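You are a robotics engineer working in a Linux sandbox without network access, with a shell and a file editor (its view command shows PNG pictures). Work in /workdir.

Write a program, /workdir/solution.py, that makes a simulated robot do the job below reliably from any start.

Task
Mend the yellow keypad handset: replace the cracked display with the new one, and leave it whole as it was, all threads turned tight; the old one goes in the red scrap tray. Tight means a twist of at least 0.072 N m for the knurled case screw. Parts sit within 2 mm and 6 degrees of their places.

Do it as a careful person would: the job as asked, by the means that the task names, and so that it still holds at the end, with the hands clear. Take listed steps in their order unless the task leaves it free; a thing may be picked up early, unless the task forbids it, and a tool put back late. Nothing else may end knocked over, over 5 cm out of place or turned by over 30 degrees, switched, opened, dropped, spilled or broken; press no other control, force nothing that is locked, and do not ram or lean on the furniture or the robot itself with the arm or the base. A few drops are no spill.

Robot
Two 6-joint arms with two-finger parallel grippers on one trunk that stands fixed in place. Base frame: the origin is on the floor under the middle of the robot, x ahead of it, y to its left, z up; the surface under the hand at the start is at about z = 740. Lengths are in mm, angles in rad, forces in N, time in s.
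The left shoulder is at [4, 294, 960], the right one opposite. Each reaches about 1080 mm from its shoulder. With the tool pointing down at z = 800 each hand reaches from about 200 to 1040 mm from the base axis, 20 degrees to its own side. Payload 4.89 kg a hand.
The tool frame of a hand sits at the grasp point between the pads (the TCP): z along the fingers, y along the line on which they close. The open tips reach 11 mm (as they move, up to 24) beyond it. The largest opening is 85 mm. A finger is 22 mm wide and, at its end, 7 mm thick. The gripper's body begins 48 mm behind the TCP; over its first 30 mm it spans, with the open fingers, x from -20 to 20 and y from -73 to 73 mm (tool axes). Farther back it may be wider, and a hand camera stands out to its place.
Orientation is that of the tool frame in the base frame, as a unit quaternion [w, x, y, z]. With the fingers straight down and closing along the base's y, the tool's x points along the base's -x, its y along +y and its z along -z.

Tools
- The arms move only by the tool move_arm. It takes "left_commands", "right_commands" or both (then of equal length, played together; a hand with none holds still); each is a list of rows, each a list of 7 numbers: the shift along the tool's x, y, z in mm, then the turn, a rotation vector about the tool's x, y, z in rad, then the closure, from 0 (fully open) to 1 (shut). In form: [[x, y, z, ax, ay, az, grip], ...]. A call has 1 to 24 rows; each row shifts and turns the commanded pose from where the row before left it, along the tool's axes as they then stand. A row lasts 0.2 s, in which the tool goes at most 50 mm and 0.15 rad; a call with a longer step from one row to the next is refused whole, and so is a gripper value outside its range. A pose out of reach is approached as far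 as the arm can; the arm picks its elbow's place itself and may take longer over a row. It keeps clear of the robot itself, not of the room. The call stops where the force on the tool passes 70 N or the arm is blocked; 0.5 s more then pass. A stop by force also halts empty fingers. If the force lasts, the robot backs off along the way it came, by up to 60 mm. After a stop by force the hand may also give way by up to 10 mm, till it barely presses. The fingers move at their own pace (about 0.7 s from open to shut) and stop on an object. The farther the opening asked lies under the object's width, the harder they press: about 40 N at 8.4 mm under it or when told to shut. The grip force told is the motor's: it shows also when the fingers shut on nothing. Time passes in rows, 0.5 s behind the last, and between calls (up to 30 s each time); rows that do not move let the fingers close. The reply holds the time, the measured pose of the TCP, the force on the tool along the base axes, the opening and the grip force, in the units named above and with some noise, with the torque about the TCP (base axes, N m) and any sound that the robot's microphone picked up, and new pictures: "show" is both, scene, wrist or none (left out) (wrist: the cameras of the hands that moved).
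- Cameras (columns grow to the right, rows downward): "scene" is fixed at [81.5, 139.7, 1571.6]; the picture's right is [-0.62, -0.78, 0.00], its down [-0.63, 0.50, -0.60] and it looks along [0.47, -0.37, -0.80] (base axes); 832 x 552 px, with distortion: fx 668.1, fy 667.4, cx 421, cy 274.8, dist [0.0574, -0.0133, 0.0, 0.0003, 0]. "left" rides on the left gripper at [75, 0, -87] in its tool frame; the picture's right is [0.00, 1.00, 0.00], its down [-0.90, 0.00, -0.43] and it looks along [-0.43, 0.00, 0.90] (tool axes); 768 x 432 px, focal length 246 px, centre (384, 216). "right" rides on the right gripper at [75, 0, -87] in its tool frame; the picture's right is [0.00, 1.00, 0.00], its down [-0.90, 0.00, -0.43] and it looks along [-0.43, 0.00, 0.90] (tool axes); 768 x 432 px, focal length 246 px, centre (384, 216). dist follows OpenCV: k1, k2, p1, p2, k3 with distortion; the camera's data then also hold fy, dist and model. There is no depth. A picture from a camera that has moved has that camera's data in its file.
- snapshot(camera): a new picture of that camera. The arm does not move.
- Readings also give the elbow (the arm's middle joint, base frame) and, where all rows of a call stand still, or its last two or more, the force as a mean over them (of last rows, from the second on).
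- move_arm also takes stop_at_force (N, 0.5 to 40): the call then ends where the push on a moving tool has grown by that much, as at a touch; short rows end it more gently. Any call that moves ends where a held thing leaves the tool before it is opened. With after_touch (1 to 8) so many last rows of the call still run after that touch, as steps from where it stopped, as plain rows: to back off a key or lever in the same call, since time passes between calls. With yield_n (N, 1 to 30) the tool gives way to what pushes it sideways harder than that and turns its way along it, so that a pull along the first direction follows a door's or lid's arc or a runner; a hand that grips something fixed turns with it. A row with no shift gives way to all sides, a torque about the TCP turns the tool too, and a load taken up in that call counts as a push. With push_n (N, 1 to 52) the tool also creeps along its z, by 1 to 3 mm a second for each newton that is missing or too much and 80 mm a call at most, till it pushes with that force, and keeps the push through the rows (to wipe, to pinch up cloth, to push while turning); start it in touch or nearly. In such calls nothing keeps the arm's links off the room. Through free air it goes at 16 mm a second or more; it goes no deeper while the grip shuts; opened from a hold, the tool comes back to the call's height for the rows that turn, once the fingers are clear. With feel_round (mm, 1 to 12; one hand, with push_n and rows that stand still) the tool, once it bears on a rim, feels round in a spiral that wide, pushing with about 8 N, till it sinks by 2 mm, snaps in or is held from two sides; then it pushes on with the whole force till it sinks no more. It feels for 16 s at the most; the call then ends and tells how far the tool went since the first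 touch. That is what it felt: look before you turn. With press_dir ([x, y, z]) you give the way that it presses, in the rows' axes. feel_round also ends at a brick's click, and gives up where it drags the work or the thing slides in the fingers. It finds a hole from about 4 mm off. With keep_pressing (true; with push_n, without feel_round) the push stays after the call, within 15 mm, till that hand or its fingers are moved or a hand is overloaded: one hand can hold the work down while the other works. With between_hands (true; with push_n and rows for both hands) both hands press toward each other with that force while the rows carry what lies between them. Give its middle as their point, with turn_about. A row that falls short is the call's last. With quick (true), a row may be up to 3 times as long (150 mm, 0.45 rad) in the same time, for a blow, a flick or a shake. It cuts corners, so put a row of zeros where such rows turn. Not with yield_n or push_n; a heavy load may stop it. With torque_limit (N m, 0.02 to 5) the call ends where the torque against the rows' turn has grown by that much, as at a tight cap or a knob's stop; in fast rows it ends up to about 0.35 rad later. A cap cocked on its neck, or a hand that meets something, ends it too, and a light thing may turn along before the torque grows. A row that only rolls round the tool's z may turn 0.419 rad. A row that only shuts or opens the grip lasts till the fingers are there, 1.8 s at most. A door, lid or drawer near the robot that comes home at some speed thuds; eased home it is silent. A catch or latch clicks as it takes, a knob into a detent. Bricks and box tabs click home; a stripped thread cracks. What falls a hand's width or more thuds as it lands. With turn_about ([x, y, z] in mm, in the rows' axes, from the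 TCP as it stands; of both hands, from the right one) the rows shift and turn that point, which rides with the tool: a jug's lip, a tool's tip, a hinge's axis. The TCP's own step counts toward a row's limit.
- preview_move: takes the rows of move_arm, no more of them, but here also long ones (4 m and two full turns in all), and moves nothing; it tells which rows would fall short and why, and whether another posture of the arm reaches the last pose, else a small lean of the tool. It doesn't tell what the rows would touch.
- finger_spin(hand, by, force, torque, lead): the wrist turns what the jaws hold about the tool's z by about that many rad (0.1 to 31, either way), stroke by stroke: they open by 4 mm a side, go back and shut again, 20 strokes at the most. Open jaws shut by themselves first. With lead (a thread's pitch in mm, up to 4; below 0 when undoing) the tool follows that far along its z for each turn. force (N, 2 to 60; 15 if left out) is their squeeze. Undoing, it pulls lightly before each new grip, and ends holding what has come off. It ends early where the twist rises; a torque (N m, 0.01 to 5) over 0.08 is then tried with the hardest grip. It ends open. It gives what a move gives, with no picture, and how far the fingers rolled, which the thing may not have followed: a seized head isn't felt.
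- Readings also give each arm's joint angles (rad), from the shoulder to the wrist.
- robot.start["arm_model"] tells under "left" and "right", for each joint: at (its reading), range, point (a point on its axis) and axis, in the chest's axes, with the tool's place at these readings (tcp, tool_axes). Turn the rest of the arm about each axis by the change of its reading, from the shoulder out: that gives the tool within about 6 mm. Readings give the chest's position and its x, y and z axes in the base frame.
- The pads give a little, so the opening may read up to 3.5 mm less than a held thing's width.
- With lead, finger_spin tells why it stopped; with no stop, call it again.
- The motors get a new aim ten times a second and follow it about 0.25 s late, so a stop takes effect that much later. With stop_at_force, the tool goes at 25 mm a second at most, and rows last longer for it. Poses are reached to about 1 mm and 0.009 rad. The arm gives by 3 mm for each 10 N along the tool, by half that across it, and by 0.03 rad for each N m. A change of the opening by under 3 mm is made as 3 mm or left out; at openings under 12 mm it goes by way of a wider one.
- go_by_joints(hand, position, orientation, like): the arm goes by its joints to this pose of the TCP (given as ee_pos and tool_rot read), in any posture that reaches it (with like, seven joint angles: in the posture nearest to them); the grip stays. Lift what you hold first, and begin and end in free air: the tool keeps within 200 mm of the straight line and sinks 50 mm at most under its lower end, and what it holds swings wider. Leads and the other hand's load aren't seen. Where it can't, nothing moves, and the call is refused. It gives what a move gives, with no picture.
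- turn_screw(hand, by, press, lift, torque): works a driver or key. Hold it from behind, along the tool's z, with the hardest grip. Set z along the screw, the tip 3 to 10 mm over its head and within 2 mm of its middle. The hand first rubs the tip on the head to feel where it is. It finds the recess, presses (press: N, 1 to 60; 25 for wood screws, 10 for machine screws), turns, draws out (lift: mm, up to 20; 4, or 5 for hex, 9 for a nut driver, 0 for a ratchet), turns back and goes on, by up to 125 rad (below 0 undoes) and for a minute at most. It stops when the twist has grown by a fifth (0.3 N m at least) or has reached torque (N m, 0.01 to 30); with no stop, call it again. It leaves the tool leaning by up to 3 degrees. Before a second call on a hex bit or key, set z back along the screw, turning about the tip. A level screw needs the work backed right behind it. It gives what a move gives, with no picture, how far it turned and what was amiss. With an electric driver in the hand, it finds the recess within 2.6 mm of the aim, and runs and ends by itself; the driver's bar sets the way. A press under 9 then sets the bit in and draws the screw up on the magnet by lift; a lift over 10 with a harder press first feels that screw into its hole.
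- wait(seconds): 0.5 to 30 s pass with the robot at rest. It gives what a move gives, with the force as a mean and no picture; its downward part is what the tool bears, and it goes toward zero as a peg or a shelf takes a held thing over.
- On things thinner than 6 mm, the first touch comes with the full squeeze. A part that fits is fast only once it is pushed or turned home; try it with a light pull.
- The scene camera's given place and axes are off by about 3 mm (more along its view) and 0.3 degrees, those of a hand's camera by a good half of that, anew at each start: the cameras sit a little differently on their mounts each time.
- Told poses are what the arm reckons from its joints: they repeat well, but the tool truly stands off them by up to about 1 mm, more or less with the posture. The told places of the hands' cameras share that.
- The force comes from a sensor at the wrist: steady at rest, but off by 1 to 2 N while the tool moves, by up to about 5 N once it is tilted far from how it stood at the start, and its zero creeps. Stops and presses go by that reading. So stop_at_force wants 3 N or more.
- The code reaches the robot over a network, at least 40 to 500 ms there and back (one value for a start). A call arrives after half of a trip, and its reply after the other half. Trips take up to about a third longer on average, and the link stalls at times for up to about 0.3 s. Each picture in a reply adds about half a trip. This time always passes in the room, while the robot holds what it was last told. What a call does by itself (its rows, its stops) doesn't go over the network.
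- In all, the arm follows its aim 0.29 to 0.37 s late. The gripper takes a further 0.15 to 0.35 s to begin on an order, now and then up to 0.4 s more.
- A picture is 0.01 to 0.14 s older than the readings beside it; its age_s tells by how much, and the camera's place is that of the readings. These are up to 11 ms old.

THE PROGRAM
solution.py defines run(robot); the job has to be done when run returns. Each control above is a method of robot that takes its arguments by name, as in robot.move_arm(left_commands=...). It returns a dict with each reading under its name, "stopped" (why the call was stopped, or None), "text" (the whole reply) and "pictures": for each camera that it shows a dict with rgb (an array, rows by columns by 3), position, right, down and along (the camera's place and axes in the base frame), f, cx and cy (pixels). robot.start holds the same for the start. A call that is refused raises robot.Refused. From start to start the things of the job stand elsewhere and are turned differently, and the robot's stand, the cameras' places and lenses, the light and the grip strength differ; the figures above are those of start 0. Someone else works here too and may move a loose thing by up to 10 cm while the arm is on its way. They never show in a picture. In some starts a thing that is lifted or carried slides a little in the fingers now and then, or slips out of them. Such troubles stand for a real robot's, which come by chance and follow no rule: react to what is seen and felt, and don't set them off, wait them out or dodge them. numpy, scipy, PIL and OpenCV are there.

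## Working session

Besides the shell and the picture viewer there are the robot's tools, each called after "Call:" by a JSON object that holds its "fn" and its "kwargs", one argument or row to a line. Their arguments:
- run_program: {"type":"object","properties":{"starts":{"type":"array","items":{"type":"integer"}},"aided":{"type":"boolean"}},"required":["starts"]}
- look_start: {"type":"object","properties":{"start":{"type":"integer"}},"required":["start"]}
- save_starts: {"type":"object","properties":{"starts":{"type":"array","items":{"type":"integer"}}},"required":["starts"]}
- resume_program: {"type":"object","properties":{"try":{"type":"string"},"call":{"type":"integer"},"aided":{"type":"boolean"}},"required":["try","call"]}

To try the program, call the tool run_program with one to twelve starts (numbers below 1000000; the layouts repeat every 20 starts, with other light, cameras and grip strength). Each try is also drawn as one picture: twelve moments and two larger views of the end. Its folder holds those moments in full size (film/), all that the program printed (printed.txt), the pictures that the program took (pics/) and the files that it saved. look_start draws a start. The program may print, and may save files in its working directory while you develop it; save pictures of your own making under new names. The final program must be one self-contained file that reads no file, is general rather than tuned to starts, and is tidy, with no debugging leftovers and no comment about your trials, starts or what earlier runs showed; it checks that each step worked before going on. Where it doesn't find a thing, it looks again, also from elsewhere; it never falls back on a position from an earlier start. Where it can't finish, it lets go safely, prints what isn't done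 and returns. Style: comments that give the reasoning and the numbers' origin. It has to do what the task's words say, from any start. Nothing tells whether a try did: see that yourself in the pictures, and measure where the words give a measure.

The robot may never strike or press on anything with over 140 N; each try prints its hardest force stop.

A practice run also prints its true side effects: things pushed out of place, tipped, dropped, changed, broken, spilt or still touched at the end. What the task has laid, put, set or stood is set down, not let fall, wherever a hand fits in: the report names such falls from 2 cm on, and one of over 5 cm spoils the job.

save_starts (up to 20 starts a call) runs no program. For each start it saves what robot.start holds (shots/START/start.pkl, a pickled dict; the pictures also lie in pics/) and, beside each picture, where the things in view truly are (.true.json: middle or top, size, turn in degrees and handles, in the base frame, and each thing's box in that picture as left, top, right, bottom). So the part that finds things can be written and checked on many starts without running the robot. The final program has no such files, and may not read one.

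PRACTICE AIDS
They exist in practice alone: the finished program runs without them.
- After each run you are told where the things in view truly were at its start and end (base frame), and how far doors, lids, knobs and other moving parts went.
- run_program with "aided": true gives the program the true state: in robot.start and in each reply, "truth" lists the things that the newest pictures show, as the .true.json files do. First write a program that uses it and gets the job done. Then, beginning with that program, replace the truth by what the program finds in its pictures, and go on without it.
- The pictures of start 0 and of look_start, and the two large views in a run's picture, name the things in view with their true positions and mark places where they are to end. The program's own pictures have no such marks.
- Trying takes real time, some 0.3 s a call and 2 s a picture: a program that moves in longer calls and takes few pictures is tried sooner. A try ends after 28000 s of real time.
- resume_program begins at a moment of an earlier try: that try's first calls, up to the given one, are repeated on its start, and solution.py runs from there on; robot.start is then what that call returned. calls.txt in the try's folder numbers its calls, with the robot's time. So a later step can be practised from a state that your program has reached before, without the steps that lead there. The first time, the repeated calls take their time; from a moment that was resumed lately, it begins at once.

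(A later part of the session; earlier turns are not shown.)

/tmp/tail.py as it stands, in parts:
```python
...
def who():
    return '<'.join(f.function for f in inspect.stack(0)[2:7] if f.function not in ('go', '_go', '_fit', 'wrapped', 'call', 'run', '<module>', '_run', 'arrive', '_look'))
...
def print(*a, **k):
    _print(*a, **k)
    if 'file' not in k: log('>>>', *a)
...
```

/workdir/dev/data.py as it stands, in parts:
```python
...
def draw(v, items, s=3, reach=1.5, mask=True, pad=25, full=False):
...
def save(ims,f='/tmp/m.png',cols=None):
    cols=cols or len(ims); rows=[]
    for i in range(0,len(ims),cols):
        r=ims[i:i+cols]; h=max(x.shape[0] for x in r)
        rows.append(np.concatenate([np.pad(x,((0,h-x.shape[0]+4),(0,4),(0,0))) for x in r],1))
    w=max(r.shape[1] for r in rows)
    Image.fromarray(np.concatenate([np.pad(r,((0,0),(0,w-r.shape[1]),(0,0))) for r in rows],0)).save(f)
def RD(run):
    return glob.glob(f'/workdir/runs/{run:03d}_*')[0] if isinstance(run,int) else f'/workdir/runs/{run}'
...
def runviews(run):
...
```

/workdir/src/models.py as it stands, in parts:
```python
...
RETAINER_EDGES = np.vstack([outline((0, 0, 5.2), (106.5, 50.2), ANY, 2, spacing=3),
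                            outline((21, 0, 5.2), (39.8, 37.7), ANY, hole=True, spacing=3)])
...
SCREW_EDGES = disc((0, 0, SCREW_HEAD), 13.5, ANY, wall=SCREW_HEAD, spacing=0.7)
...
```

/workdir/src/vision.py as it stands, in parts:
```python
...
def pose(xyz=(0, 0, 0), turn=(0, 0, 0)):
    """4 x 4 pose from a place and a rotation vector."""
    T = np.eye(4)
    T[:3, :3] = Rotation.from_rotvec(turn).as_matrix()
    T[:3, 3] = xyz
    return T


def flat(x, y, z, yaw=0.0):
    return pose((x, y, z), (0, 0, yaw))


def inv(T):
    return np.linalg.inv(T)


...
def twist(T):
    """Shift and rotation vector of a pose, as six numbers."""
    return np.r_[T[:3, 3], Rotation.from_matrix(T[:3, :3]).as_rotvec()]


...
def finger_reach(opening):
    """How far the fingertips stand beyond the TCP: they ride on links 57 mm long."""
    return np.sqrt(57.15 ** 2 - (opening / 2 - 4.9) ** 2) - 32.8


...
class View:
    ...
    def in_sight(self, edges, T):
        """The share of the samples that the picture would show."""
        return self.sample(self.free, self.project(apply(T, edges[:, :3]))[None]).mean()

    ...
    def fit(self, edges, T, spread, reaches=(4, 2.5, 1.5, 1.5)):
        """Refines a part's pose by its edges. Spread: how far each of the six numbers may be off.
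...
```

View /tmp/m.png

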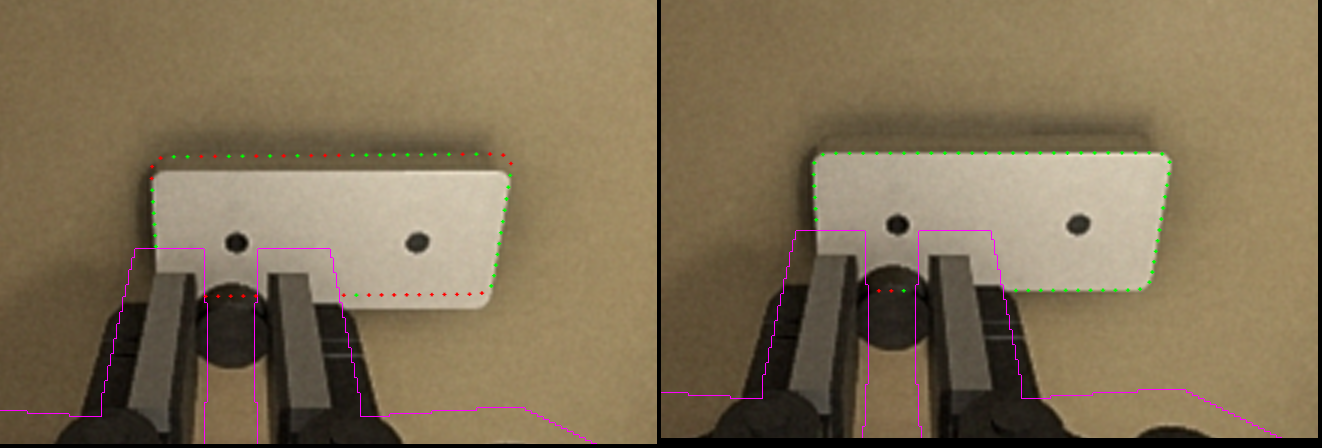

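```bash
cd /workdir && grep -v truth runs/019_start26/debug.txt | grep -E "PIC|fit |>>>|====|calibrate" | sed -e 's/look<look<//' | cut -c1-170
```

```text
==== step 0 at call 0
#3 PIC survey
      fit 564 ['LEVEL'] [611.44 -232.48 762.00 | -0 -0 -39] q=0.10 d=[1.44 -2.48 0.00 | -0 -0 -39]
      fit 564 ['LEVEL'] [633.42 -308.32 762.00 | 0 -0 -0] q=0.92 d=[-0.59 -0.30 -0.00 | 0 -0 -31]
      fit 564 ['LEVEL'] [633.43 -308.39 762.00 | -0 -0 3141] q=0.64 d=[-0.01 0.07 -0.00 | -0 0 -1]
      fit BOARD_EDGES ['LEVEL'] [612.23 -230.78 740.00 | -0 -0 -10] q=0.04 d=[2.23 -0.78 -0.00 | -0 -0 -10]
      fit BOARD_EDGES ['LEVEL'] [594.11 -100.01 740.02 | 0 0 -80] q=0.99 d=[-0.71 -2.07 0.02 | 0 0 6]
      fit BOARD_EDGES ['LEVEL'] [594.10 -100.00 740.05 | 0 -0 3061] q=0.51 d=[0.02 -0.00 0.03 | -0 -0 0]
      fit BLOCK_EDGES ['LEVEL'] [610.00 -230.00 740.00 | 0 0 0] q=0.00 d=[0.00 0.00 0.00 | 0 0 0]
      fit BLOCK_EDGES ['LEVEL'] [533.39 -457.92 740.00 | 0 0 1] q=1.00 d=[1.39 0.08 -0.00 | 0 0 1]
      fit TRAY_EDGES ['LEVEL'] [610.00 -230.00 740.00 | 0 0 0] q=0.00 d=[0.00 0.00 0.00 | 0 0 0]
      fit TRAY_EDGES ['LEVEL'] [674.35 -488.13 740.02 | -0 0 -8] q=0.75 d=[1.46 -3.08 0.02 | -0 0 29]
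      fit TRAY_EDGES ['LOOSE'] [674.60 -489.06 739.54 | 11 7 -8] q=0.77 d=[0.26 -0.93 -0.48 | 11 7 -0]
>>> done: find the handset and the fixtures
==== step 1 at call 3
#5 PIC gauge
#7 PIC gauge
#9 PIC gauge
      fit 564 ['LEVEL'] [633.41 -309.19 761.99 | 0 -0 0] q=0.92 d=[-0.01 -0.87 -0.01 | 0 -0 1]
      fit 564 ['LEVEL'] [633.43 -309.18 762.00 | 1 1 -3141] q=0.52 d=[-0.01 -0.00 0.01 | -0 0 0]
      calibrate mount [-0.17 1.06 0.85 | -0 -2 -1] at [634.81 -309.73 761.67 | -0 -1 0] q=0.90
      calibrate mount [-0.17 1.18 0.59 | -0 -2 -1] at [634.81 -309.73 761.96 | -0 -1 0] q=0.90
>>> done: gauge the camera and the height
==== step 2 at call 13
#15 PIC unscrew<stow<take_out_screws
      fit COVER_EDGES ['LEVEL'] [634.86 -309.91 761.93 | -0 0 -0] q=0.90 d=[0.06 -0.18 -0.03 | -0 0 -0]
#30 PIC enter<stow<take_out_screws
      fit BLOCK_EDGES ['LEVEL'] [534.57 -459.66 739.97 | 0 -0 1] q=1.00 d=[1.18 -1.74 0.01 | 0 -0 1]
#35 PIC stow<take_out_screws
      fit SCREW_EDGES ['LEVEL'] [533.51 -479.40 751.95 | -0 -0 1] q=0.97 d=[-1.08 0.26 -0.01 | -0 -0 0]
#37 PIC unscrew<stow<take_out_screws
      fit COVER_EDGES ['LEVEL'] [634.46 -309.46 761.95 | -0 -0 1] q=0.98 d=[-0.41 0.45 -0.01 | -0 -0 1]
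#52 PIC enter<stow<take_out_screws
      fit BLOCK_EDGES ['LEVEL'] [534.81 -459.85 739.98 | -0 -0 -0] q=1.00 d=[0.24 -0.19 0.02 | -0 -0 -1]
#57 PIC stow<take_out_screws
      fit SCREW_EDGES ['LEVEL'] [535.12 -439.61 751.95 | 0 -0 -0] q=1.00 d=[0.30 0.24 -0.01 | 0 -0 0]
>>> done: take out the case screws
==== step 3 at call 57
#59 PIC locate<pick<move
      fit COVER_EDGES ['LEVEL'] [634.44 -309.89 762.00 | -0 -0 5] q=0.97 d=[-0.36 -0.16 0.04 | -0 -0 5]
      fit COVER_EDGES ['LEVEL'] [634.55 -309.89 762.03 | 0 0 -3136] q=0.57 d=[-0.11 -0.00 0.03 | -0 -0 -0]
#64 PIC look<bring<put<move<open_case
      fit COVER_EDGES ['IN_PADS'] [653.64 -54.26 778.60 | -4 1 -84] q=0.92 d=[-0.06 0.60 -0.60 | -2 -3 -2]
      fit BOARD_EDGES ['LEVEL'] [595.48 -101.40 739.89 | 0 -0 -81] q=0.99 d=[1.47 -1.28 -0.07 | 0 -0 -0]
>>>    put cover [ 0.52 -0.08 -0.16  0.   -0.    0.  ]
#69 PIC locate<sits<move
      fit COVER_EDGES ['LEVEL'] [654.55 -56.05 748.99 | 0 -0 -81] q=1.00 d=[0.23 -0.04 0.03 | 0 -0 -0]
      fit COVER_EDGES ['LEVEL'] [654.70 -56.05 749.02 | -0 -0 3061] q=0.58 d=[-0.15 -0.01 0.03 | -0 -0 0]
#71 PIC locate<pick<move
      fit RETAINER_EDGES ['LEVEL'] [634.43 -309.58 761.95 | -0 0 6] q=0.96 d=[-0.38 0.14 -0.01 | -0 0 6]
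      fit RETAINER_EDGES ['LEVEL'] [634.44 -309.58 761.95 | -0 -0 -3136] q=0.82 d=[-0.01 0.00 0.00 | 0 -0 0]
#76 PIC look<bring<put<move<open_case
      fit RETAINER_EDGES ['IN_PADS'] [664.40 -156.97 778.61 | 4 1 -75] q=0.40 d=[0.25 0.27 -0.32 | 0 -3 5]
      fit RETAINER_EDGES ['IN_PADS'] [656.46 -156.60 779.02 | -2 -154 -80] q=0.25 d=[0.31 0.01 0.01 | 0 2 0]
      fit RETAINER_EDGES ['IN_PADS'] [655.87 -156.48 778.92 | 1 -81 -80] q=0.23 d=[-0.29 0.08 -0.02 | -0 -5 0]
      fit RETAINER_EDGES ['IN_PADS'] [654.98 -156.36 778.51 | 4 4 -77] q=0.19 d=[-1.18 0.13 -0.46 | 0 -0 3]
      fit RETAINER_EDGES ['IN_PADS'] [657.00 -156.55 779.44 | 7 82 -80] q=0.24 d=[0.79 0.10 0.54 | 0 -2 0]
      fit RETAINER_EDGES ['IN_PADS'] [656.36 -156.62 778.54 | 11 176 -80] q=0.28 d=[0.28 -0.02 -0.38 | -0 13 -0]
      fit RETAINER_EDGES ['IN_PADS'] [659.94 -156.88 778.43 | -2 -142 -80] q=0.35 d=[-0.28 0.01 -0.48 | -0 14 1]
      fit RETAINER_EDGES ['IN_PADS'] [660.91 -156.87 778.50 | 1 -61 -79] q=0.28 d=[0.73 0.10 -0.50 | -0 15 1]
      fit RETAINER_EDGES ['IN_PADS'] [660.03 -156.69 779.08 | 4 -6 -75] q=0.13 d=[-0.13 0.21 0.13 | -0 -10 5]
      fit RETAINER_EDGES ['IN_PADS'] [659.75 -156.79 778.98 | 7 91 -80] q=0.28 d=[-0.40 0.08 -0.00 | -0 7 0]
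      fit RETAINER_EDGES ['IN_PADS'] [660.75 -156.97 778.97 | 10 157 -79] q=0.42 d=[0.60 -0.02 0.12 | -0 -7 1]
      fit RETAINER_EDGES ['IN_PADS'] [665.42 -157.35 778.70 | -3 -176 -80] q=0.43 d=[1.25 -0.02 -0.43 | -0 -20 1]
      fit RETAINER_EDGES ['IN_PADS'] [665.51 -157.21 777.81 | 1 -63 -80] q=0.41 d=[1.29 0.12 -1.22 | -0 13 1]
      fit RETAINER_EDGES ['IN_PADS'] [664.40 -156.97 778.61 | 4 1 -75] q=0.40 d=[0.25 0.27 -0.32 | 0 -3 5]
      fit RETAINER_EDGES ['IN_PADS'] [662.79 -156.93 780.25 | 6 62 -78] q=0.39 d=[-1.46 0.19 1.20 | -0 -22 2]
      fit RETAINER_EDGES ['IN_PADS'] [664.20 -157.25 778.41 | 10 153 -79] q=0.40 d=[0.16 -0.02 -0.49 | -0 -11 1]
      fit RETAINER_EDGES ['IN_PADS'] [666.57 -157.43 778.80 | -3 -156 -79] q=0.36 d=[-1.55 -0.01 0.13 | -0 -0 1]
      fit RETAINER_EDGES ['IN_PADS'] [669.50 -157.58 779.24 | 0 -87 -80] q=0.35 d=[1.40 0.07 0.22 | -0 -11 0]
      fit RETAINER_EDGES ['IN_PADS'] [667.99 -157.30 778.23 | 4 7 -75] q=0.25 d=[-0.14 0.24 -0.68 | 0 3 5]
      fit RETAINER_EDGES ['IN_PADS'] [667.95 -157.33 779.53 | 7 64 -79] q=0.29 d=[-0.23 0.20 0.60 | 0 -20 1]
      fit RETAINER_EDGES ['IN_PADS'] [668.67 -157.58 778.93 | 9 129 -79] q=0.41 d=[0.54 0.01 0.10 | 0 -34 1]
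      fit RETAINER_EDGES ['IN_PADS'] [672.22 -157.90 779.34 | -3 -166 -79] q=0.31 d=[0.18 -0.02 0.42 | -0 -10 1]
      fit RETAINER_EDGES ['IN_PADS'] [673.37 -157.91 778.91 | 1 -70 -80] q=0.27 d=[1.26 0.06 -0.08 | 0 6 -0]
      fit RETAINER_EDGES ['IN_PADS'] [672.15 -157.81 779.49 | 3 -16 -79] q=0.21 d=[0.04 0.06 0.60 | 0 -20 1]
      fit RETAINER_EDGES ['IN_PADS'] [671.73 -157.69 779.28 | 7 74 -79] q=0.27 d=[-0.42 0.15 0.35 | 0 -10 1]
      fit RETAINER_EDGES ['IN_PADS'] [674.58 -158.09 778.32 | 10 152 -78] q=0.43 d=[2.55 -0.03 -0.16 | -0 -12 1]
      fit BOARD_EDGES ['LEVEL'] [595.40 -101.45 739.98 | -0 -0 -80] q=0.82 d=[-0.08 -0.06 0.02 | -0 -0 1]
>>>    put retainer [ 0.42 -0.04 -0.23  0.    0.   -0.  ]
#81 PIC locate<sits<move
      fit RETAINER_EDGES ['LEVEL'] [664.72 -156.65 751.94 | 0 0 -87] q=0.91 d=[0.51 0.52 -0.02 | 0 0 -7]
      fit RETAINER_EDGES ['LEVEL'] [664.69 -156.63 751.92 | 0 -0 3055] q=0.76 d=[0.03 -0.01 -0.02 | 0 -0 0]
>>> done: lift off cover and retainer
==== step 4 at call 81
#83 PIC locate<pick<move
      fit DISPLAY_EDGES ['LEVEL'] [654.45 -309.53 761.97 | -0 -0 1] q=0.84 d=[-0.36 0.20 0.01 | -0 -0 1]
      fit DISPLAY_EDGES ['LEVEL'] [654.43 -309.41 761.97 | 0 -0 9] q=0.82 d=[-0.42 -1.00 0.01 | 0 -0 -35]
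      fit DISPLAY_EDGES ['LEVEL'] [619.23 -306.26 741.96 | -0 0 3098] q=0.52 d=[-0.47 0.50 0.00 | 0 0 45]
      fit DISPLAY_EDGES ['LEVEL'] [658.70 -306.26 750.96 | 0 0 8] q=0.69 d=[-0.13 -0.53 0.00 | 0 0 -36]
      fit DISPLAY_EDGES ['LEVEL'] [654.43 -309.41 761.97 | 0 -0 9] q=0.82 d=[-0.42 -1.00 0.01 | 0 -0 -35]
      fit DISPLAY_EDGES ['LEVEL'] [654.99 -309.54 761.98 | 0 -0 -3141] q=0.57 d=[-0.54 0.02 0.01 | -0 0 -0]
#88 PIC look<bring<put<move<scrap_old_display
      fit DISPLAY_EDGES ['IN_PADS'] [673.26 -488.47 778.71 | -4 9 -8] q=0.88 d=[-0.40 0.02 -0.06 | -0 3 -0]
      fit TRAY_EDGES ['LEVEL'] [674.36 -489.86 739.95 | -0 -0 0] q=1.00 d=[0.03 -1.73 -0.01 | -0 -0 8]
>>> cracked display: stopped in row 4 (right hand): the held thing left the tool; the commanded pose is now the measured one
#91 PIC locate<pick<move
      fit DISPLAY_EDGES ['LEVEL'] [674.33 -491.21 766.81 | 0 0 -7] q=0.18 d=[0.23 -1.33 -0.00 | 0 0 -5]
      fit DISPLAY_EDGES ['LEVEL'] [665.79 -492.69 766.81 | 0 0 -380] q=0.55 d=[0.48 1.50 0.00 | 0 0 20]
      fit DISPLAY_EDGES ['LEVEL'] [674.23 -492.62 741.97 | -0 -0 -359] q=0.79 d=[0.14 -0.01 0.01 | -0 -0 41]
      fit DISPLAY_EDGES ['LEVEL'] [670.71 -493.88 750.96 | -0 -0 -366] q=0.73 d=[0.56 0.24 -0.00 | -0 -0 34]
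      fit DISPLAY_EDGES ['LEVEL'] [666.35 -495.52 761.96 | -0 -0 -376] q=0.62 d=[0.87 -1.41 -0.00 | -0 -0 25]
      fit DISPLAY_EDGES ['LOOSE'] [673.47 -492.76 744.17 | -1 -4 -352] q=0.92 d=[-0.66 -0.40 2.20 | 0 -4 7]
      fit DISPLAY_EDGES ['LEVEL'] [674.77 -492.81 741.98 | -0 -0 2785] q=0.40 d=[-0.58 -0.01 0.01 | -0 0 3]
#93 PIC locate<pick<move
      fit DISPLAY_EDGES ['LEVEL'] [674.09 -493.01 741.98 | -0 0 -355] q=0.79 d=[0.01 -0.42 0.01 | -0 -0 4]
      fit DISPLAY_EDGES ['LEVEL'] [674.07 -493.03 741.98 | 0 -0 -343] q=0.82 d=[-0.02 -0.44 0.01 | 0 -0 -28]
      fit DISPLAY_EDGES ['LEVEL'] [674.08 -493.03 741.97 | 0 -0 -343] q=0.82 d=[-0.01 -0.44 0.01 | 0 -0 -28]
      fit DISPLAY_EDGES ['LEVEL'] [670.80 -492.98 750.96 | -0 0 -373] q=0.66 d=[0.67 -0.11 0.00 | -0 0 30]
      fit DISPLAY_EDGES ['LEVEL'] [668.20 -488.73 761.96 | 0 0 -311] q=0.52 d=[0.23 1.35 -0.00 | 0 0 4]
      fit DISPLAY_EDGES ['LOOSE'] [673.73 -492.92 743.48 | 0 -13 -350] q=0.93 d=[-0.37 -0.04 1.51 | 2 -12 5]
      fit DISPLAY_EDGES ['LEVEL'] [674.67 -493.24 741.99 | -0 0 2795] q=0.44 d=[-0.62 0.01 0.01 | 0 0 9]
#98 PIC look<bring<put<move<scrap_old_display
      fit DISPLAY_EDGES ['IN_PADS'] [674.53 -489.56 778.88 | -0 -5 -4] q=0.83 d=[-0.42 0.04 -0.09 | -0 -1 -0]
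      fit TRAY_EDGES ['LEVEL'] [675.38 -488.46 739.95 | -0 -0 -0] q=0.99 d=[1.02 1.39 -0.01 | -0 -0 -1]
>>>    put cracked display [-0.55  0.01 -0.38  0.   -0.    0.  ]
#103 PIC locate<sits<move
      fit DISPLAY_EDGES ['LEVEL'] [675.23 -487.77 743.97 | 0 -0 8] q=0.91 d=[-0.15 0.70 0.00 | 0 -0 8]
      fit DISPLAY_EDGES ['LEVEL'] [675.30 -487.75 743.97 | 0 0 -3133] q=0.50 d=[-0.07 -0.02 0.00 | -0 0 0]
>>> done: put the cracked display in the scrap tray
==== step 5 at call 103
#105 PIC locate<pick<move
      fit DISPLAY_EDGES ['LEVEL'] [491.09 -153.26 751.96 | -0 -0 -82] q=1.00 d=[0.17 0.02 0.00 | -0 -0 -2]
      fit DISPLAY_EDGES ['LEVEL'] [491.34 -153.29 751.97 | -0 0 3058] q=0.71 d=[-0.25 0.01 0.01 | -0 0 -1]
#110 PIC look<bring<put<move<fit_new_display
      fit DISPLAY_EDGES ['IN_PADS'] [653.95 -308.98 779.16 | 0 -4 -0] q=0.96 d=[-0.05 0.02 -0.01 | 0 -4 -0]
      fit BODY_EDGES ['LEVEL'] [634.47 -309.53 761.88 | -0 0 1] q=0.91 d=[0.02 -0.07 -0.08 | -0 0 -0]
>>>    put new display [-0.22 -0.07  1.2  -0.   -0.    0.  ]
#115 PIC locate<sits<move
      fit DISPLAY_EDGES ['LEVEL'] [654.05 -309.44 761.95 | 0 0 3] q=0.81 d=[-0.42 0.08 -0.01 | 0 0 2]
      fit DISPLAY_EDGES ['LEVEL'] [654.05 -307.90 761.96 | -0 0 -23] q=0.66 d=[-0.38 -1.07 -0.00 | -0 0 21]
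      fit DISPLAY_EDGES ['LEVEL'] [661.86 -309.68 741.96 | 0 -0 9] q=0.75 d=[-0.62 -0.14 -0.00 | 0 -0 -36]
      fit DISPLAY_EDGES ['LEVEL'] [658.33 -308.13 750.97 | 0 -0 19] q=0.70 d=[-0.08 1.39 0.01 | 0 -0 -26]
      fit DISPLAY_EDGES ['LEVEL'] [654.05 -307.90 761.96 | -0 0 -23] q=0.66 d=[-0.38 -1.07 -0.00 | -0 0 21]
      fit DISPLAY_EDGES ['LEVEL'] [654.58 -309.38 761.95 | 0 -0 -3130] q=0.48 d=[-0.53 -0.06 0.00 | 0 0 9]
      fit DISPLAY_EDGES ['SEATED'] [654.10 -309.42 761.84 | 1 -0 4] q=0.81 d=[0.05 0.01 -0.11 | 1 -0 1]
      fit BODY_EDGES ['LEVEL'] [634.30 -309.40 761.88 | -0 0 1] q=0.91 d=[-0.18 0.14 -0.08 | -0 0 0]
>>>    sits new display [-0.19 -0.05 -0.12] [ 0.65 -0.14  2.4 ]
>>> done: fit the new display
==== step 6 at call 115
#117 PIC locate<pick<move
      fit RETAINER_EDGES ['LEVEL'] [664.37 -156.82 751.93 | 0 -0 -87] q=0.89 d=[-0.34 -0.20 -0.00 | 0 -0 -0]
      fit RETAINER_EDGES ['LEVEL'] [664.36 -156.81 751.94 | -0 -0 3055] q=0.75 d=[0.01 -0.01 0.01 | -0 0 0]
#122 PIC look<bring<put<move<fit_retainer
      fit RETAINER_EDGES ['IN_PADS'] [634.49 -309.55 779.39 | 2 -1 3] q=0.90 d=[-0.03 0.38 0.34 | 0 1 -1]
      fit SHELL_EDGES ['LEVEL'] [634.56 -309.46 761.97 | 0 0 2] q=0.87 d=[0.27 -0.07 0.01 | 0 0 1]
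>>>    put retainer [ 0.18 -0.04  0.42 -0.   -0.    0.  ]
#127 PIC locate<sits<move
      fit RETAINER_EDGES ['LEVEL'] [634.87 -310.09 762.01 | 0 -0 3] q=0.98 d=[0.30 -0.63 0.05 | 0 -0 1]
      fit RETAINER_EDGES ['LEVEL'] [634.88 -310.09 762.07 | 0 0 -3139] q=0.84 d=[-0.01 -0.00 0.05 | -0 0 -1]
      fit RETAINER_EDGES ['SEATED'] [634.77 -310.09 762.27 | 2 1 3] q=0.96 d=[-0.10 0.00 0.26 | 2 1 0]
      fit SHELL_EDGES ['LEVEL'] [634.51 -309.94 761.92 | -0 0 2] q=0.88 d=[-0.05 -0.48 -0.04 | -0 0 -1]
>>>    sits retainer [ 0.26 -0.15  0.31] [1.98 1.41 1.27]
#129 PIC locate<sits<fit_retainer
      fit KEYPAD_EDGES ['LEVEL'] [606.60 -310.31 766.98 | -0 -0 1] q=0.97 d=[0.09 -0.32 0.02 | -0 -0 -0]
      fit KEYPAD_EDGES ['LEVEL'] [606.62 -310.31 766.99 | 0 -0 -3142] q=0.70 d=[-0.01 0.01 0.01 | 0 0 -1]
      fit KEYPAD_EDGES ['SEATED'] [606.50 -310.31 767.20 | 0 -5 0] q=0.97 d=[-0.10 -0.00 0.23 | 0 -5 -1]
      fit SHELL_EDGES ['LEVEL'] [634.63 -309.95 761.94 | -0 0 1] q=0.82 d=[0.12 -0.01 -0.02 | -0 0 -1]
>>>    sits keypad [-0.13 -0.34  0.24] [ 0.16 -5.5  -0.5 ]
#131 PIC locate<sits<fit_retainer
      fit EARPIECE_EDGES ['LEVEL'] [681.63 -310.28 766.96 | -0 0 3] q=0.85 d=[-0.00 -0.38 -0.00 | -0 0 2]
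      fit EARPIECE_EDGES ['LEVEL'] [681.63 -310.28 766.96 | -0 0 3] q=0.85 d=[-0.00 -0.38 -0.00 | -0 0 2]
      fit EARPIECE_EDGES ['LEVEL'] [696.75 -308.28 741.96 | -0 -0 7] q=0.47 d=[-0.88 0.29 -0.00 | -0 -0 6]
      fit EARPIECE_EDGES ['LEVEL'] [691.30 -309.15 750.96 | -0 -0 6] q=0.62 d=[0.34 0.76 0.00 | -0 -0 5]
      fit EARPIECE_EDGES ['LEVEL'] [684.61 -310.22 761.96 | -0 -0 3] q=0.71 d=[-1.02 -0.32 -0.00 | -0 -0 2]
      fit EARPIECE_EDGES ['SEATED'] [681.65 -310.29 766.92 | -0 1 4] q=0.85 d=[0.02 -0.01 -0.04 | -0 1 0]
      fit SHELL_EDGES ['LEVEL'] [634.35 -310.06 761.93 | -0 -0 1] q=0.74 d=[-0.28 -0.11 -0.03 | -0 -0 0]
>>>    sits earpiece [ 0.3  -0.28 -0.04] [-0.31  1.11  2.55]
>>> done: put back retainer, keypad and earpiece
==== step 7 at call 131
#133 PIC locate<pick<move
      fit COVER_EDGES ['LEVEL'] [654.92 -56.06 749.06 | -0 -0 -81] q=0.98 d=[0.37 0.01 0.06 | 0 -0 -0]
      fit COVER_EDGES ['LEVEL'] [655.03 -56.07 749.10 | -0 0 3061] q=0.58 d=[-0.11 -0.01 0.04 | 0 -0 -0]
#138 PIC look<bring<put<move<fit_cover
      fit COVER_EDGES ['IN_PADS'] [634.46 -309.85 779.19 | -4 3 2] q=0.88 d=[-0.03 0.44 0.14 | -0 -1 -2]
>>>    put cover [ 0.1  -0.2   0.14 -0.   -0.    0.  ]
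#143 PIC locate<sits<move
      fit COVER_EDGES ['LEVEL'] [634.25 -310.06 761.94 | -0 -0 4] q=0.97 d=[-0.10 0.00 -0.02 | -0 -0 3]
      fit COVER_EDGES ['LEVEL'] [634.30 -310.05 761.95 | 0 -0 -3138] q=0.55 d=[-0.05 -0.01 0.01 | 0 -0 -0]
      fit COVER_EDGES ['SEATED'] [634.28 -310.06 761.86 | -1 -1 4] q=0.97 d=[0.03 -0.00 -0.08 | -1 -1 0]
>>>    sits cover [-0.07 -0.   -0.1 ] [-0.64 -1.18  2.92]
>>> done: put back the cover
==== step 8 at call 143
#145 PIC locate<take_screw<fasten
      fit BLOCK_EDGES ['LEVEL'] [534.74 -460.08 739.97 | -0 -0 -2] q=1.00 d=[-0.07 -0.23 0.01 | -0 -0 -1]
#147 PIC locate<take_screw<fasten
      fit SCREW_EDGES ['LEVEL'] [534.00 -479.73 751.95 | 0 -0 -0] q=1.00 d=[0.58 -0.11 -0.01 | 0 -0 0]
#152 PIC enter<fasten<fasten_screws
      fit COVER_EDGES ['LEVEL'] [634.18 -310.19 761.95 | -0 0 2] q=0.90 d=[-0.17 -0.12 -0.01 | -0 0 1]
>>> lower screw: twist 0.094 N m, head -0.1 mm against before
#180 PIC locate<take_screw<fasten
      fit BLOCK_EDGES ['LEVEL'] [534.47 -459.49 739.98 | 0 -0 -7] q=1.00 d=[-0.27 0.59 0.01 | 0 -0 -6]
#182 PIC locate<take_screw<fasten
      fit SCREW_EDGES ['LEVEL'] [534.95 -439.26 751.96 | 0 -0 -6] q=1.00 d=[-0.01 -0.23 -0.01 | 0 -0 0]
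#187 PIC enter<fasten<fasten_screws
      fit COVER_EDGES ['LEVEL'] [634.29 -309.63 761.96 | 0 -0 -7] q=0.99 d=[0.11 0.55 -0.00 | 0 -0 -9]
>>> upper screw: twist 0.111 N m, head -0.2 mm against before
>>> done: turn the case screws tight
```

```bash
cd /workdir && grep -E "^#(7[1-9]|8[0-9]|90) |truth" runs/019_start26/debug.txt | awk '/^#7[1-9]|^#8|^#90/{p=1} p' | head -26 | cut -c1-400; cat > /tmp/a.py <<'E'
import sys; sys.path.insert(0,'/workdir/dev')
from data import *
from models import *
V=runviews('019_start26'); W=runviews('019_start25')
print({k:v.who for k,v in W.items() if 'bring' in v.who})
v=V[76]()
T=pose((664.40,-156.97,778.61),(0.004,0.001,-0.075))
k=[k for k,x in W.items() if 'bring' in x.who][1]
w=W[k]()
save([draw(v,[(RETAINER_EDGES,T)],s=4,pad=30),cv2.resize(w.raw[20:300,260:510],None,fx=4,fy=4,interpolation=cv2.INTER_CUBIC)])
E
python /tmp/a.py
```

```text
#71 PIC look<look<locate<pick<move
      truth: new display 491,-154,752 y-5 t0; lay retainer 635,-310,762 y0 t0; keypad 607,-310,767 y0 t0; iece capsule 682,-310,767 y0 t0;  front cover 655,-56,749 y-5 t0; d case screw 534,-480,746 y63 t0; d case screw 535,-440,746 y63 t0; cked display 655,-310,762 y0 t0; handset body 635,-310,752 y0 t0; screw block 535,-460,740 y0 t0; d scrap tray 675,-490,740 y0 t0; spares board 596,-102,740 y-5
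#72 t=189.7 pick<move<open_case n=3 [629.10 -309.60 792.50 | 6 0 8] F=[0.0, 0.3, 1.1] Tz=-0.01 w=61.2 ff=0.1 q7=-0.051 
#73 t=191.1 lower<pick<move<open_case n=3 [629.20 -309.80 784.30 | 6 0 8] F=[0.2, 0.4, -0.3] Tz=0.0 w=61.2 ff=0.1 q7=-0.051 
#74 t=193.1 pick<move<open_case n=1 [629.20 -310.10 784.60 | 2 -0 6] F=[0.05, 0.01, 0.45] Tz=-0.01 w=50.0 ff=35.1 q7=-0.049 
#75 t=196.3 bring<put<move n=12 [659.00 -156.90 801.30 | 4 4 -80] F=[0.4, 0.0, -1.1] Tz=-0.01 w=50.0 ff=35.3 q7=0.286 
#76 PIC look<bring<put<move<open_case
      truth: new display 491,-154,752 y-5 t0; lay retainer 664,-157,778 y-5 t0; keypad 637,-154,784 y-5 t0; iece capsule 711,-160,784 y-5 t0;  front cover 655,-56,749 y-5 t0; d case screw 534,-480,746 y63 t0; d case screw 535,-440,746 y63 t0; cked display 655,-310,762 y0 t0; spares board 596,-102,740 y-5 t0; handset body 635,-310,752 y0 t0
#77 t=198.2 put<move<open_case n=4 [658.20 -157.30 781.30 | 4 2 -86] F=[0.6, -0.1, -0.3] Tz=0.03 w=50.0 ff=35.4 q7=0.291 
#78 t=200.3 lower<put<move<open_case n=7 [659.10 -157.10 774.50 | 2 2 -86] F=[0.1, 0.4, 0.7] Tz=0.0 w=50.0 ff=34.7 q7=0.291 ['stopped in row 7 (right hand): the force on the tool changed by as much as was asked; the commanded pose now l']
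#79 t=201.7 press<put<move<open_case n=3 [659.10 -157.00 774.40 | 2 -0 -86] F=[-0.31, 0.43, 2.66] Tz=0.0 w=50.0 ff=34.7 q7=0.293 
#80 t=204.2 locate<sits<move n=7 [663.90 -156.90 811.80 | 2 -0 -86] F=[-0.4, 0.1, 0.0] Tz=-0.02 w=61.2 ff=0.1 q7=0.291 
#81 PIC look<look<locate<sits<move
      truth: new display 491,-154,752 y-5 t0; lay retainer 665,-157,752 y-5 t0; keypad 637,-155,757 y-5 t0; iece capsule 711,-161,757 y-5 t0;  front cover 655,-56,749 y-5 t0; d case screw 534,-480,746 y63 t0; d case screw 535,-440,746 y63 t0; cked display 655,-310,762 y0 t0; spares board 596,-102,740 y-5 t0; handset body 635,-310,752 y0 t0
#82 t=207.0 locate<pick<move n=8 [654.50 -309.70 811.90 | -2 -2 -6] F=[0.3, 0.3, -0.3] Tz=0.0 w=55.3 ff=0.0 q7=-0.033 
#83 PIC look<look<locate<pick<move
      truth: new display 491,-154,752 y-5 t0; lay retainer 665,-157,752 y-5 t0; keypad 637,-155,757 y-5 t0; iece capsule 711,-161,757 y-5 t0;  front cover 655,-56,749 y-5 t0; d case screw 534,-480,746 y63 t0; d case screw 535,-440,746 y63 t0; cked display 655,-310,762 y0 t0; handset body 635,-310,752 y0 t0; d scrap tray 675,-490,740 y0 t0; screw block 535,-460,740 y0 t0; spares board 596,-102,740 
#84 t=208.8 pick<move<scrap_old_display n=3 [654.70 -309.70 793.40 | -2 -2 0] F=[-0.1, 0.2, 0.9] Tz=-0.01 w=55.3 ff=0.0 q7=-0.04 
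#85 t=210.2 lower<pick<move<scrap_old_display n=3 [654.60 -309.80 785.60 | -2 -2 0] F=[0.0, 0.2, 0.6] Tz=-0.01 w=55.3 ff=0.0 q7=-0.04 
#86 t=212.4 pick<move<scrap_old_display n=1 [654.60 -309.80 785.90 | -2 -2 0] F=[0.26, 0.26, 0.76] Tz=0.0 w=43.9 ff=34.7 q7=-0.04 
#87 t=215.8 bring<put<move n=13 [674.00 -488.40 802.40 | -4 6 -8] F=[0.1, 0.2, 0.0] Tz=0.0 w=43.9 ff=34.8 q7=-0.319 
#88 PIC look<bring<put<move<scrap_old_display
      truth: new display 491,-154,752 y-5 t0; lay retainer 665,-157,752 y-5 t0; keypad 637,-155,757 y-5 t0;  front cover 655,-56,749 y-5 t0; d case screw 534,-480,746 y63 t0; d case screw 535,-440,746 y63 t0; cked display 674,-488,778 y0 t0; d scrap tray 675,-490,740 y0 t0; screw block 535,-460,740 y0 t0; handset body 635,-310,752 y0 t0
#89 t=217.1 put<move<scrap_old_display n=5 [674.70 -489.90 790.50 | 0 -0 -2] F=[-0.2, 0.0, -0.3] Tz=-0.01 w=32.8 ff=0.2 q7=-0.33 ['stopped in row 4 (right hand): the held thing left the tool; the commanded pose is now the measured one']
#90 t=219.5 locate<pick<move n=7 [674.60 -489.70 812.00 | 0 0 -4] F=[0.5, 0.7, -0.1] Tz=-0.03 w=54.7 ff=0.0 q7=-0.328 
      truth: new display 491,-154,752 y-5 t0; lay retainer 665,-157,752 y-5 t0; keypad 637,-155,757 y-5 t0;  front cover 655,-56,749 y-5 t0; d case screw 534,-480,746 y63 t0; d case screw 535,-440,746 y63 t0; cked display 674,-493,744 y-20 t0; d scrap tray 675,-490,740 y0 t0; screw block 535,-460,740 y0 t0; handset body 635,-310,752 y0 t0
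{64: 'look<bring<put<move<open_case', 76: 'look<bring<put<move<open_case', 88: 'look<bring<put<move<scrap_old_display', 100: 'look<bring<put<move<fit_new_display', 105: 'look<bring<put<move<fit_new_display', 110: 'look<bring<put<move<fit_new_display', 115: 'look<bring<put<move<fit_new_display', 127: 'look<bring<put<move<fit_retainer', 143: 'look<bring<put<move<fit_cover'}
```

View /tmp/m.png

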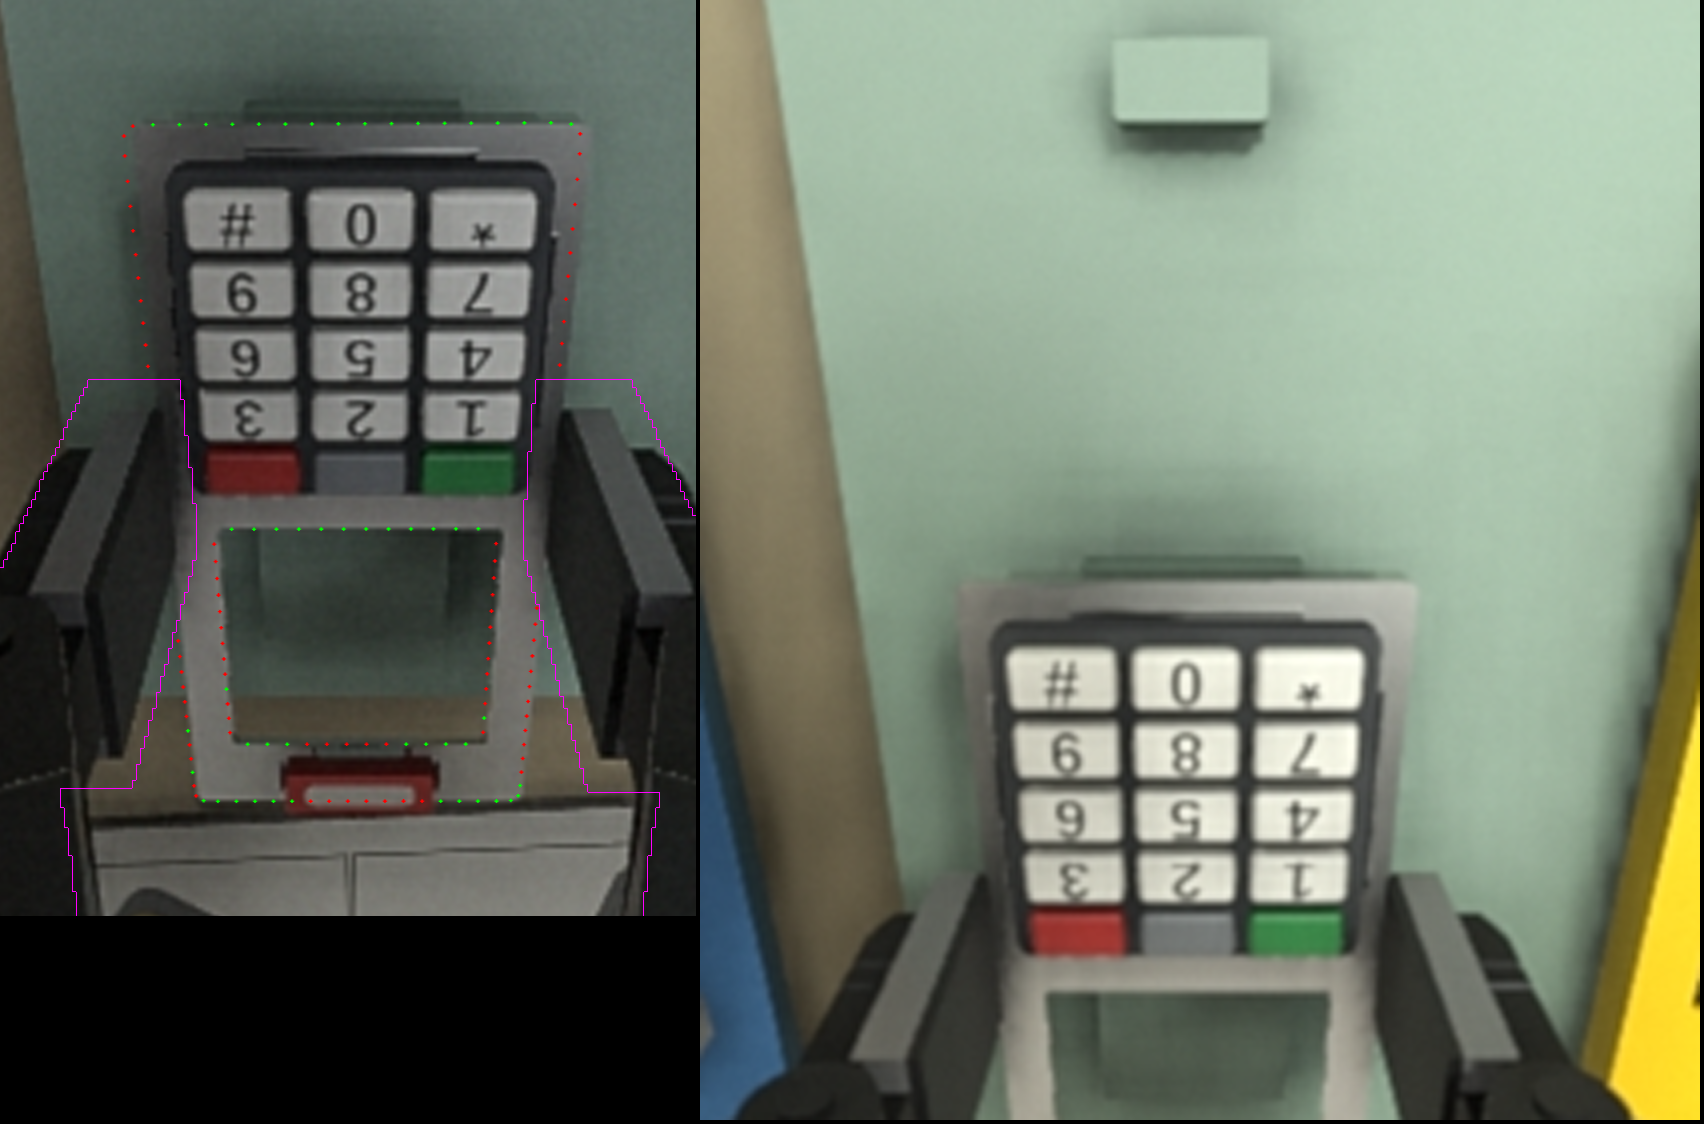

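```bash
cd /workdir && cat > /tmp/a.py <<'E'
import sys; sys.path.insert(0,'/workdir/dev')
from data import *
import models
from models import *
np.set_printoptions(suppress=True,precision=2,linewidth=200)
for run in ('019_start24','019_start25','019_start26'):
    V=runviews(run); L=open(RD(run)+'/debug.txt').read().split('\n')
    for k,f in V.items():
        if 'bring' not in f.who: continue
        i=[i for i,l in enumerate(L) if l.startswith(f'#{k} PIC')][0]
        l=[l for l in L[i:i+4] if 'IN_PADS' in l][0]
        name=l.split()[1]; a,b=re.findall(r'\[([-\d. |]+)\]',l)
        a=np.array(a.replace('|','').split(),float); b=np.array(b.replace('|','').split(),float)
        R=pose(a[:3],a[3:]/1000); T=R@inv(pose(b[:3],b[3:]/1000))
        v=f(); e=getattr(models,name); out=[]
        for sp in ((2,.15,.8,.004,.02,.004),(2,.7,.8,.004,.02,.008),(2,.7,2,.01,.04,.008)):
            U,q=v.fit(e,T,sp); t=twist(inv(T)@U); out.append(f'{t[:3]} {np.round(t[3:]*1000)} q={q:.2f}')
        print(run[-2:],k,name[:7],' | '.join(out))
E
python /tmp/a.py
```

```text
24 64 COVER_E [ 0.07  0.54 -0.63] [-1. -0.  1.] q=0.94 | [ 0.05  0.68 -0.58] [ 1. -0.  2.] q=0.94 | [ 0.06  0.69 -0.61] [ 3. -0.  2.] q=0.94
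24 76 RETAINE [ 0.48  0.22 -0.37] [0. 1. 1.] q=0.85 | [ 0.49  0.31 -0.37] [0. 0. 1.] q=0.86 | [ 0.52  0.31 -0.43] [ 1. -0.  1.] q=0.86
24 88 DISPLAY [-0.39  0.    0.12] [-0. -9.  0.] q=0.82 | [-0.35  0.84  0.06] [-0. -9. -2.] q=0.97 | [-0.23  0.84 -0.08] [ -0. -13.  -2.] q=0.97
24 90 DISPLAY [-0.1   0.05  0.17] [-0. -6. -1.] q=0.91 | [-0.03  0.28  0.06] [-0. -8. -0.] q=0.94 | [ 0.03  0.29 -0.01] [ -0. -10.  -0.] q=0.94
24 102 DISPLAY [0.18 0.02 0.06] [-0. -4. -0.] q=0.81 | [0.17 0.41 0.08] [-0. -4. -1.] q=0.90 | [0.14 0.39 0.21] [ 1. -6. -2.] q=0.90
24 107 DISPLAY [-0.08  0.02  0.08] [ 0. -2. -0.] q=0.88 | [-0.02  0.19 -0.  ] [ 0. -4. -1.] q=0.88 | [0.1  0.18 0.26] [  1. -21.  -2.] q=0.96
24 112 DISPLAY [0.04 0.01 0.15] [ 0. -7. -0.] q=0.82 | [0.07 0.35 0.1 ] [ 0. -7. -2.] q=0.90 | [0.14 0.36 0.11] [  1. -12.  -2.] q=0.91
24 117 DISPLAY [-0.37  0.01 -0.01] [ 0. -3. -0.] q=0.82 | [-0.39  0.42  0.03] [ 0. -3. -2.] q=0.91 | [-0.36  0.43  0.03] [ 1. -5. -2.] q=0.91
24 131 RETAINE [0.11 0.38 0.32] [ 1. -6. -1.] q=0.75 | [-0.05  0.55  0.53] [ 1. -1. -2.] q=0.84 | [-0.1   0.55  0.58] [ 7.  1. -2.] q=0.89
24 147 COVER_E [-0.03  0.62 -0.11] [-1. -3.  0.] q=0.84 | [-0.12  0.85  0.04] [ 1. -2.  2.] q=0.94 | [-0.12  0.87  0.04] [ 7. -2.  2.] q=0.94
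25 64 COVER_E [ 0.29 -0.15 -0.22] [1. 2. 2.] q=0.85 | [ 0.27 -0.18 -0.21] [1. 2. 2.] q=0.86 | [ 0.28 -0.18 -0.23] [2. 2. 2.] q=0.86
25 76 RETAINE [ 0.54 -0.18 -0.06] [ 0.  0. -2.] q=0.85 | [ 0.53 -0.23 -0.06] [-0.  1. -2.] q=0.83 | [ 0.54 -0.23 -0.07] [-0.  1. -2.] q=0.83
25 88 DISPLAY [-0.4  -0.03 -0.29] [-0.  8.  1.] q=0.87 | [-0.37 -0.24 -0.29] [-0.  6.  1.] q=0.91 | [-0.12 -0.21 -0.61] [-1. -0.  1.] q=0.94
25 100 DISPLAY [-0.43 -0.01  0.  ] [ 0. -4.  0.] q=0.88 | [-0.41 -0.05 -0.02] [ 0. -4.  0.] q=0.88 | [-0.23 -0.07 -0.3 ] [ 0. -7.  0.] q=0.90
25 105 DISPLAY [-0.03 -0.01  0.06] [ 0. -5.  0.] q=0.82 | [-0.06 -0.28  0.04] [ 0. -2.  1.] q=0.86 | [-0.05 -0.28  0.1 ] [ 1. -5.  1.] q=0.86
25 110 DISPLAY [ 0.08 -0.    0.02] [ 0. -6.  0.] q=0.82 | [ 0.02 -0.42  0.1 ] [ 0. -4.  1.] q=0.88 | [-0.   -0.42  0.14] [ 1. -5.  1.] q=0.88
25 115 DISPLAY [ 0.19 -0.02  0.03] [ 0. -1.  0.] q=0.87 | [ 0.2  -0.18  0.07] [ 0. -3.  1.] q=0.90 | [ 0.2  -0.18  0.08] [ 0. -4.  1.] q=0.88
25 127 RETAINE [ 0.08 -0.17 -0.14] [ 0.  2. -1.] q=0.91 | [ 0.08 -0.23 -0.14] [ 0.  3. -1.] q=0.92 | [ 0.07 -0.23 -0.14] [ 2.  3. -1.] q=0.91
25 143 COVER_E [ 0.02 -0.26  0.39] [-1. -2.  2.] q=0.93 | [-0.   -0.33  0.42] [-1. -1.  2.] q=0.94 | [-0.02 -0.34  0.45] [-5. -1.  2.] q=0.90
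26 64 COVER_E [-0.06  0.6  -0.6 ] [-2. -3. -2.] q=0.93 | [-0.1   0.75 -0.52] [-0. -2. -1.] q=0.94 | [-0.08  0.74 -0.55] [-0. -3. -1.] q=0.94
26 76 RETAINE [ 0.21  0.3  -0.26] [ 0. -3.  6.] q=0.43 | [ 0.11  1.01 -0.11] [-0. -1. -1.] q=0.87 | [ 0.13  1.02 -0.14] [-1. -1. -1.] q=0.87
26 88 DISPLAY [-0.38  0.01 -0.08] [-0.  3. -0.] q=0.90 | [-0.35  0.45 -0.12] [-0.  3. -0.] q=0.99 | [-0.26  0.46 -0.29] [-1.  1. -0.] q=0.99
26 98 DISPLAY [-0.42  0.04 -0.1 ] [-0. -1. -0.] q=0.83 | [-0.5   0.31  0.01] [-0.  0.  1.] q=0.85 | [-0.51  0.32  0.08] [-2. -1.  1.] q=0.85
26 110 DISPLAY [-0.05  0.02 -0.01] [ 0. -4. -0.] q=0.96 | [-0.11  0.23  0.07] [ 0. -3. -1.] q=0.97 | [-0.11  0.23  0.07] [ 1. -3. -1.] q=0.97
26 122 RETAINE [-0.03  0.39  0.33] [ 0.  1. -0.] q=0.92 | [-0.03  0.53  0.34] [ 0.  1. -1.] q=0.90 | [-0.06  0.53  0.36] [ 1.  1. -1.] q=0.91
26 138 COVER_E [-0.03  0.44  0.14] [-0. -1. -2.] q=0.88 | [-0.08  0.59  0.25] [ 1.  0. -1.] q=0.89 | [-0.08  0.62  0.28] [ 8. -0. -1.] q=0.89
```

```bash
cd /workdir && cat > /tmp/a.py <<'E'
import sys; sys.path.insert(0,'/workdir/dev')
from data import *
import models
from models import *
np.set_printoptions(suppress=True,precision=2,linewidth=200)
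FLIP=np.diag([-1.,1,-1,1]); ims=[]
for run in ('019_start23','019_start24','019_start25','019_start26'):
    V=runviews(run)
    for k,f in V.items():
        if 'enter' not in f.who: continue
        v=f(); T=v.tool@FLIP@flat(0,0,-1.4-finger_reach(14))
        U,q=v.fit(SCREW_EDGES,T,(2,.7,.8,.004,.02,.008)); t=twist(inv(T)@U)
        print(run[-2:],k,f.who[10:25],t[:3],np.round(t[3:]*1000),'q=%.2f'%q, v.in_sight(SCREW_EDGES,T))
        ims.append(draw(v,[(SCREW_EDGES,U)],s=6,pad=16))
save(ims,cols=5)
E
python /tmp/a.py
```

```text
23 30 enter<stow<take [ 0.54  0.08 -0.24] [-0.  2.  0.] q=1.00 0.41357422
24 30 enter<stow<take [-0.14 -0.03 -0.27] [ 0.  1. -0.] q=1.00 0.39990234
24 52 enter<stow<take [ 0.67 -0.01 -0.2 ] [ 0.  2. -0.] q=1.00 0.39990234
24 161 enter<fasten<fa [ 0.25 -0.04  0.08] [ 0. -0.  0.] q=0.62 0.39990234
24 196 enter<fasten<fa [-0.13 -0.12 -0.15] [0. 1. 0.] q=0.85 0.40039062
25 30 enter<stow<take [-0.25  0.21 -0.31] [-0.  1.  0.] q=1.00 0.42285156
25 52 enter<stow<take [ 0.11  0.16 -0.27] [-0.  1.  0.] q=1.00 0.42285156
25 157 enter<fasten<fa [-0.63  0.12 -0.05] [-0. -0.  0.] q=0.70 0.42236328
25 192 enter<fasten<fa [ 0.3   0.27 -0.19] [-0.  1.  0.] q=0.85 0.42236328
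26 30 enter<stow<take [ 0.17 -0.05 -0.17] [ 0.  1. -0.] q=0.96 0.3647461
26 52 enter<stow<take [ 0.92  0.08 -0.17] [-0.  2. -0.] q=1.00 0.36523438
26 152 enter<fasten<fa [-1.1  -0.1  -0.18] [ 0. -0. -0.] q=0.79 0.3647461
26 187 enter<fasten<fa [-0.18  0.15 -0.16] [-0.  1.  0.] q=0.79 0.3647461
```

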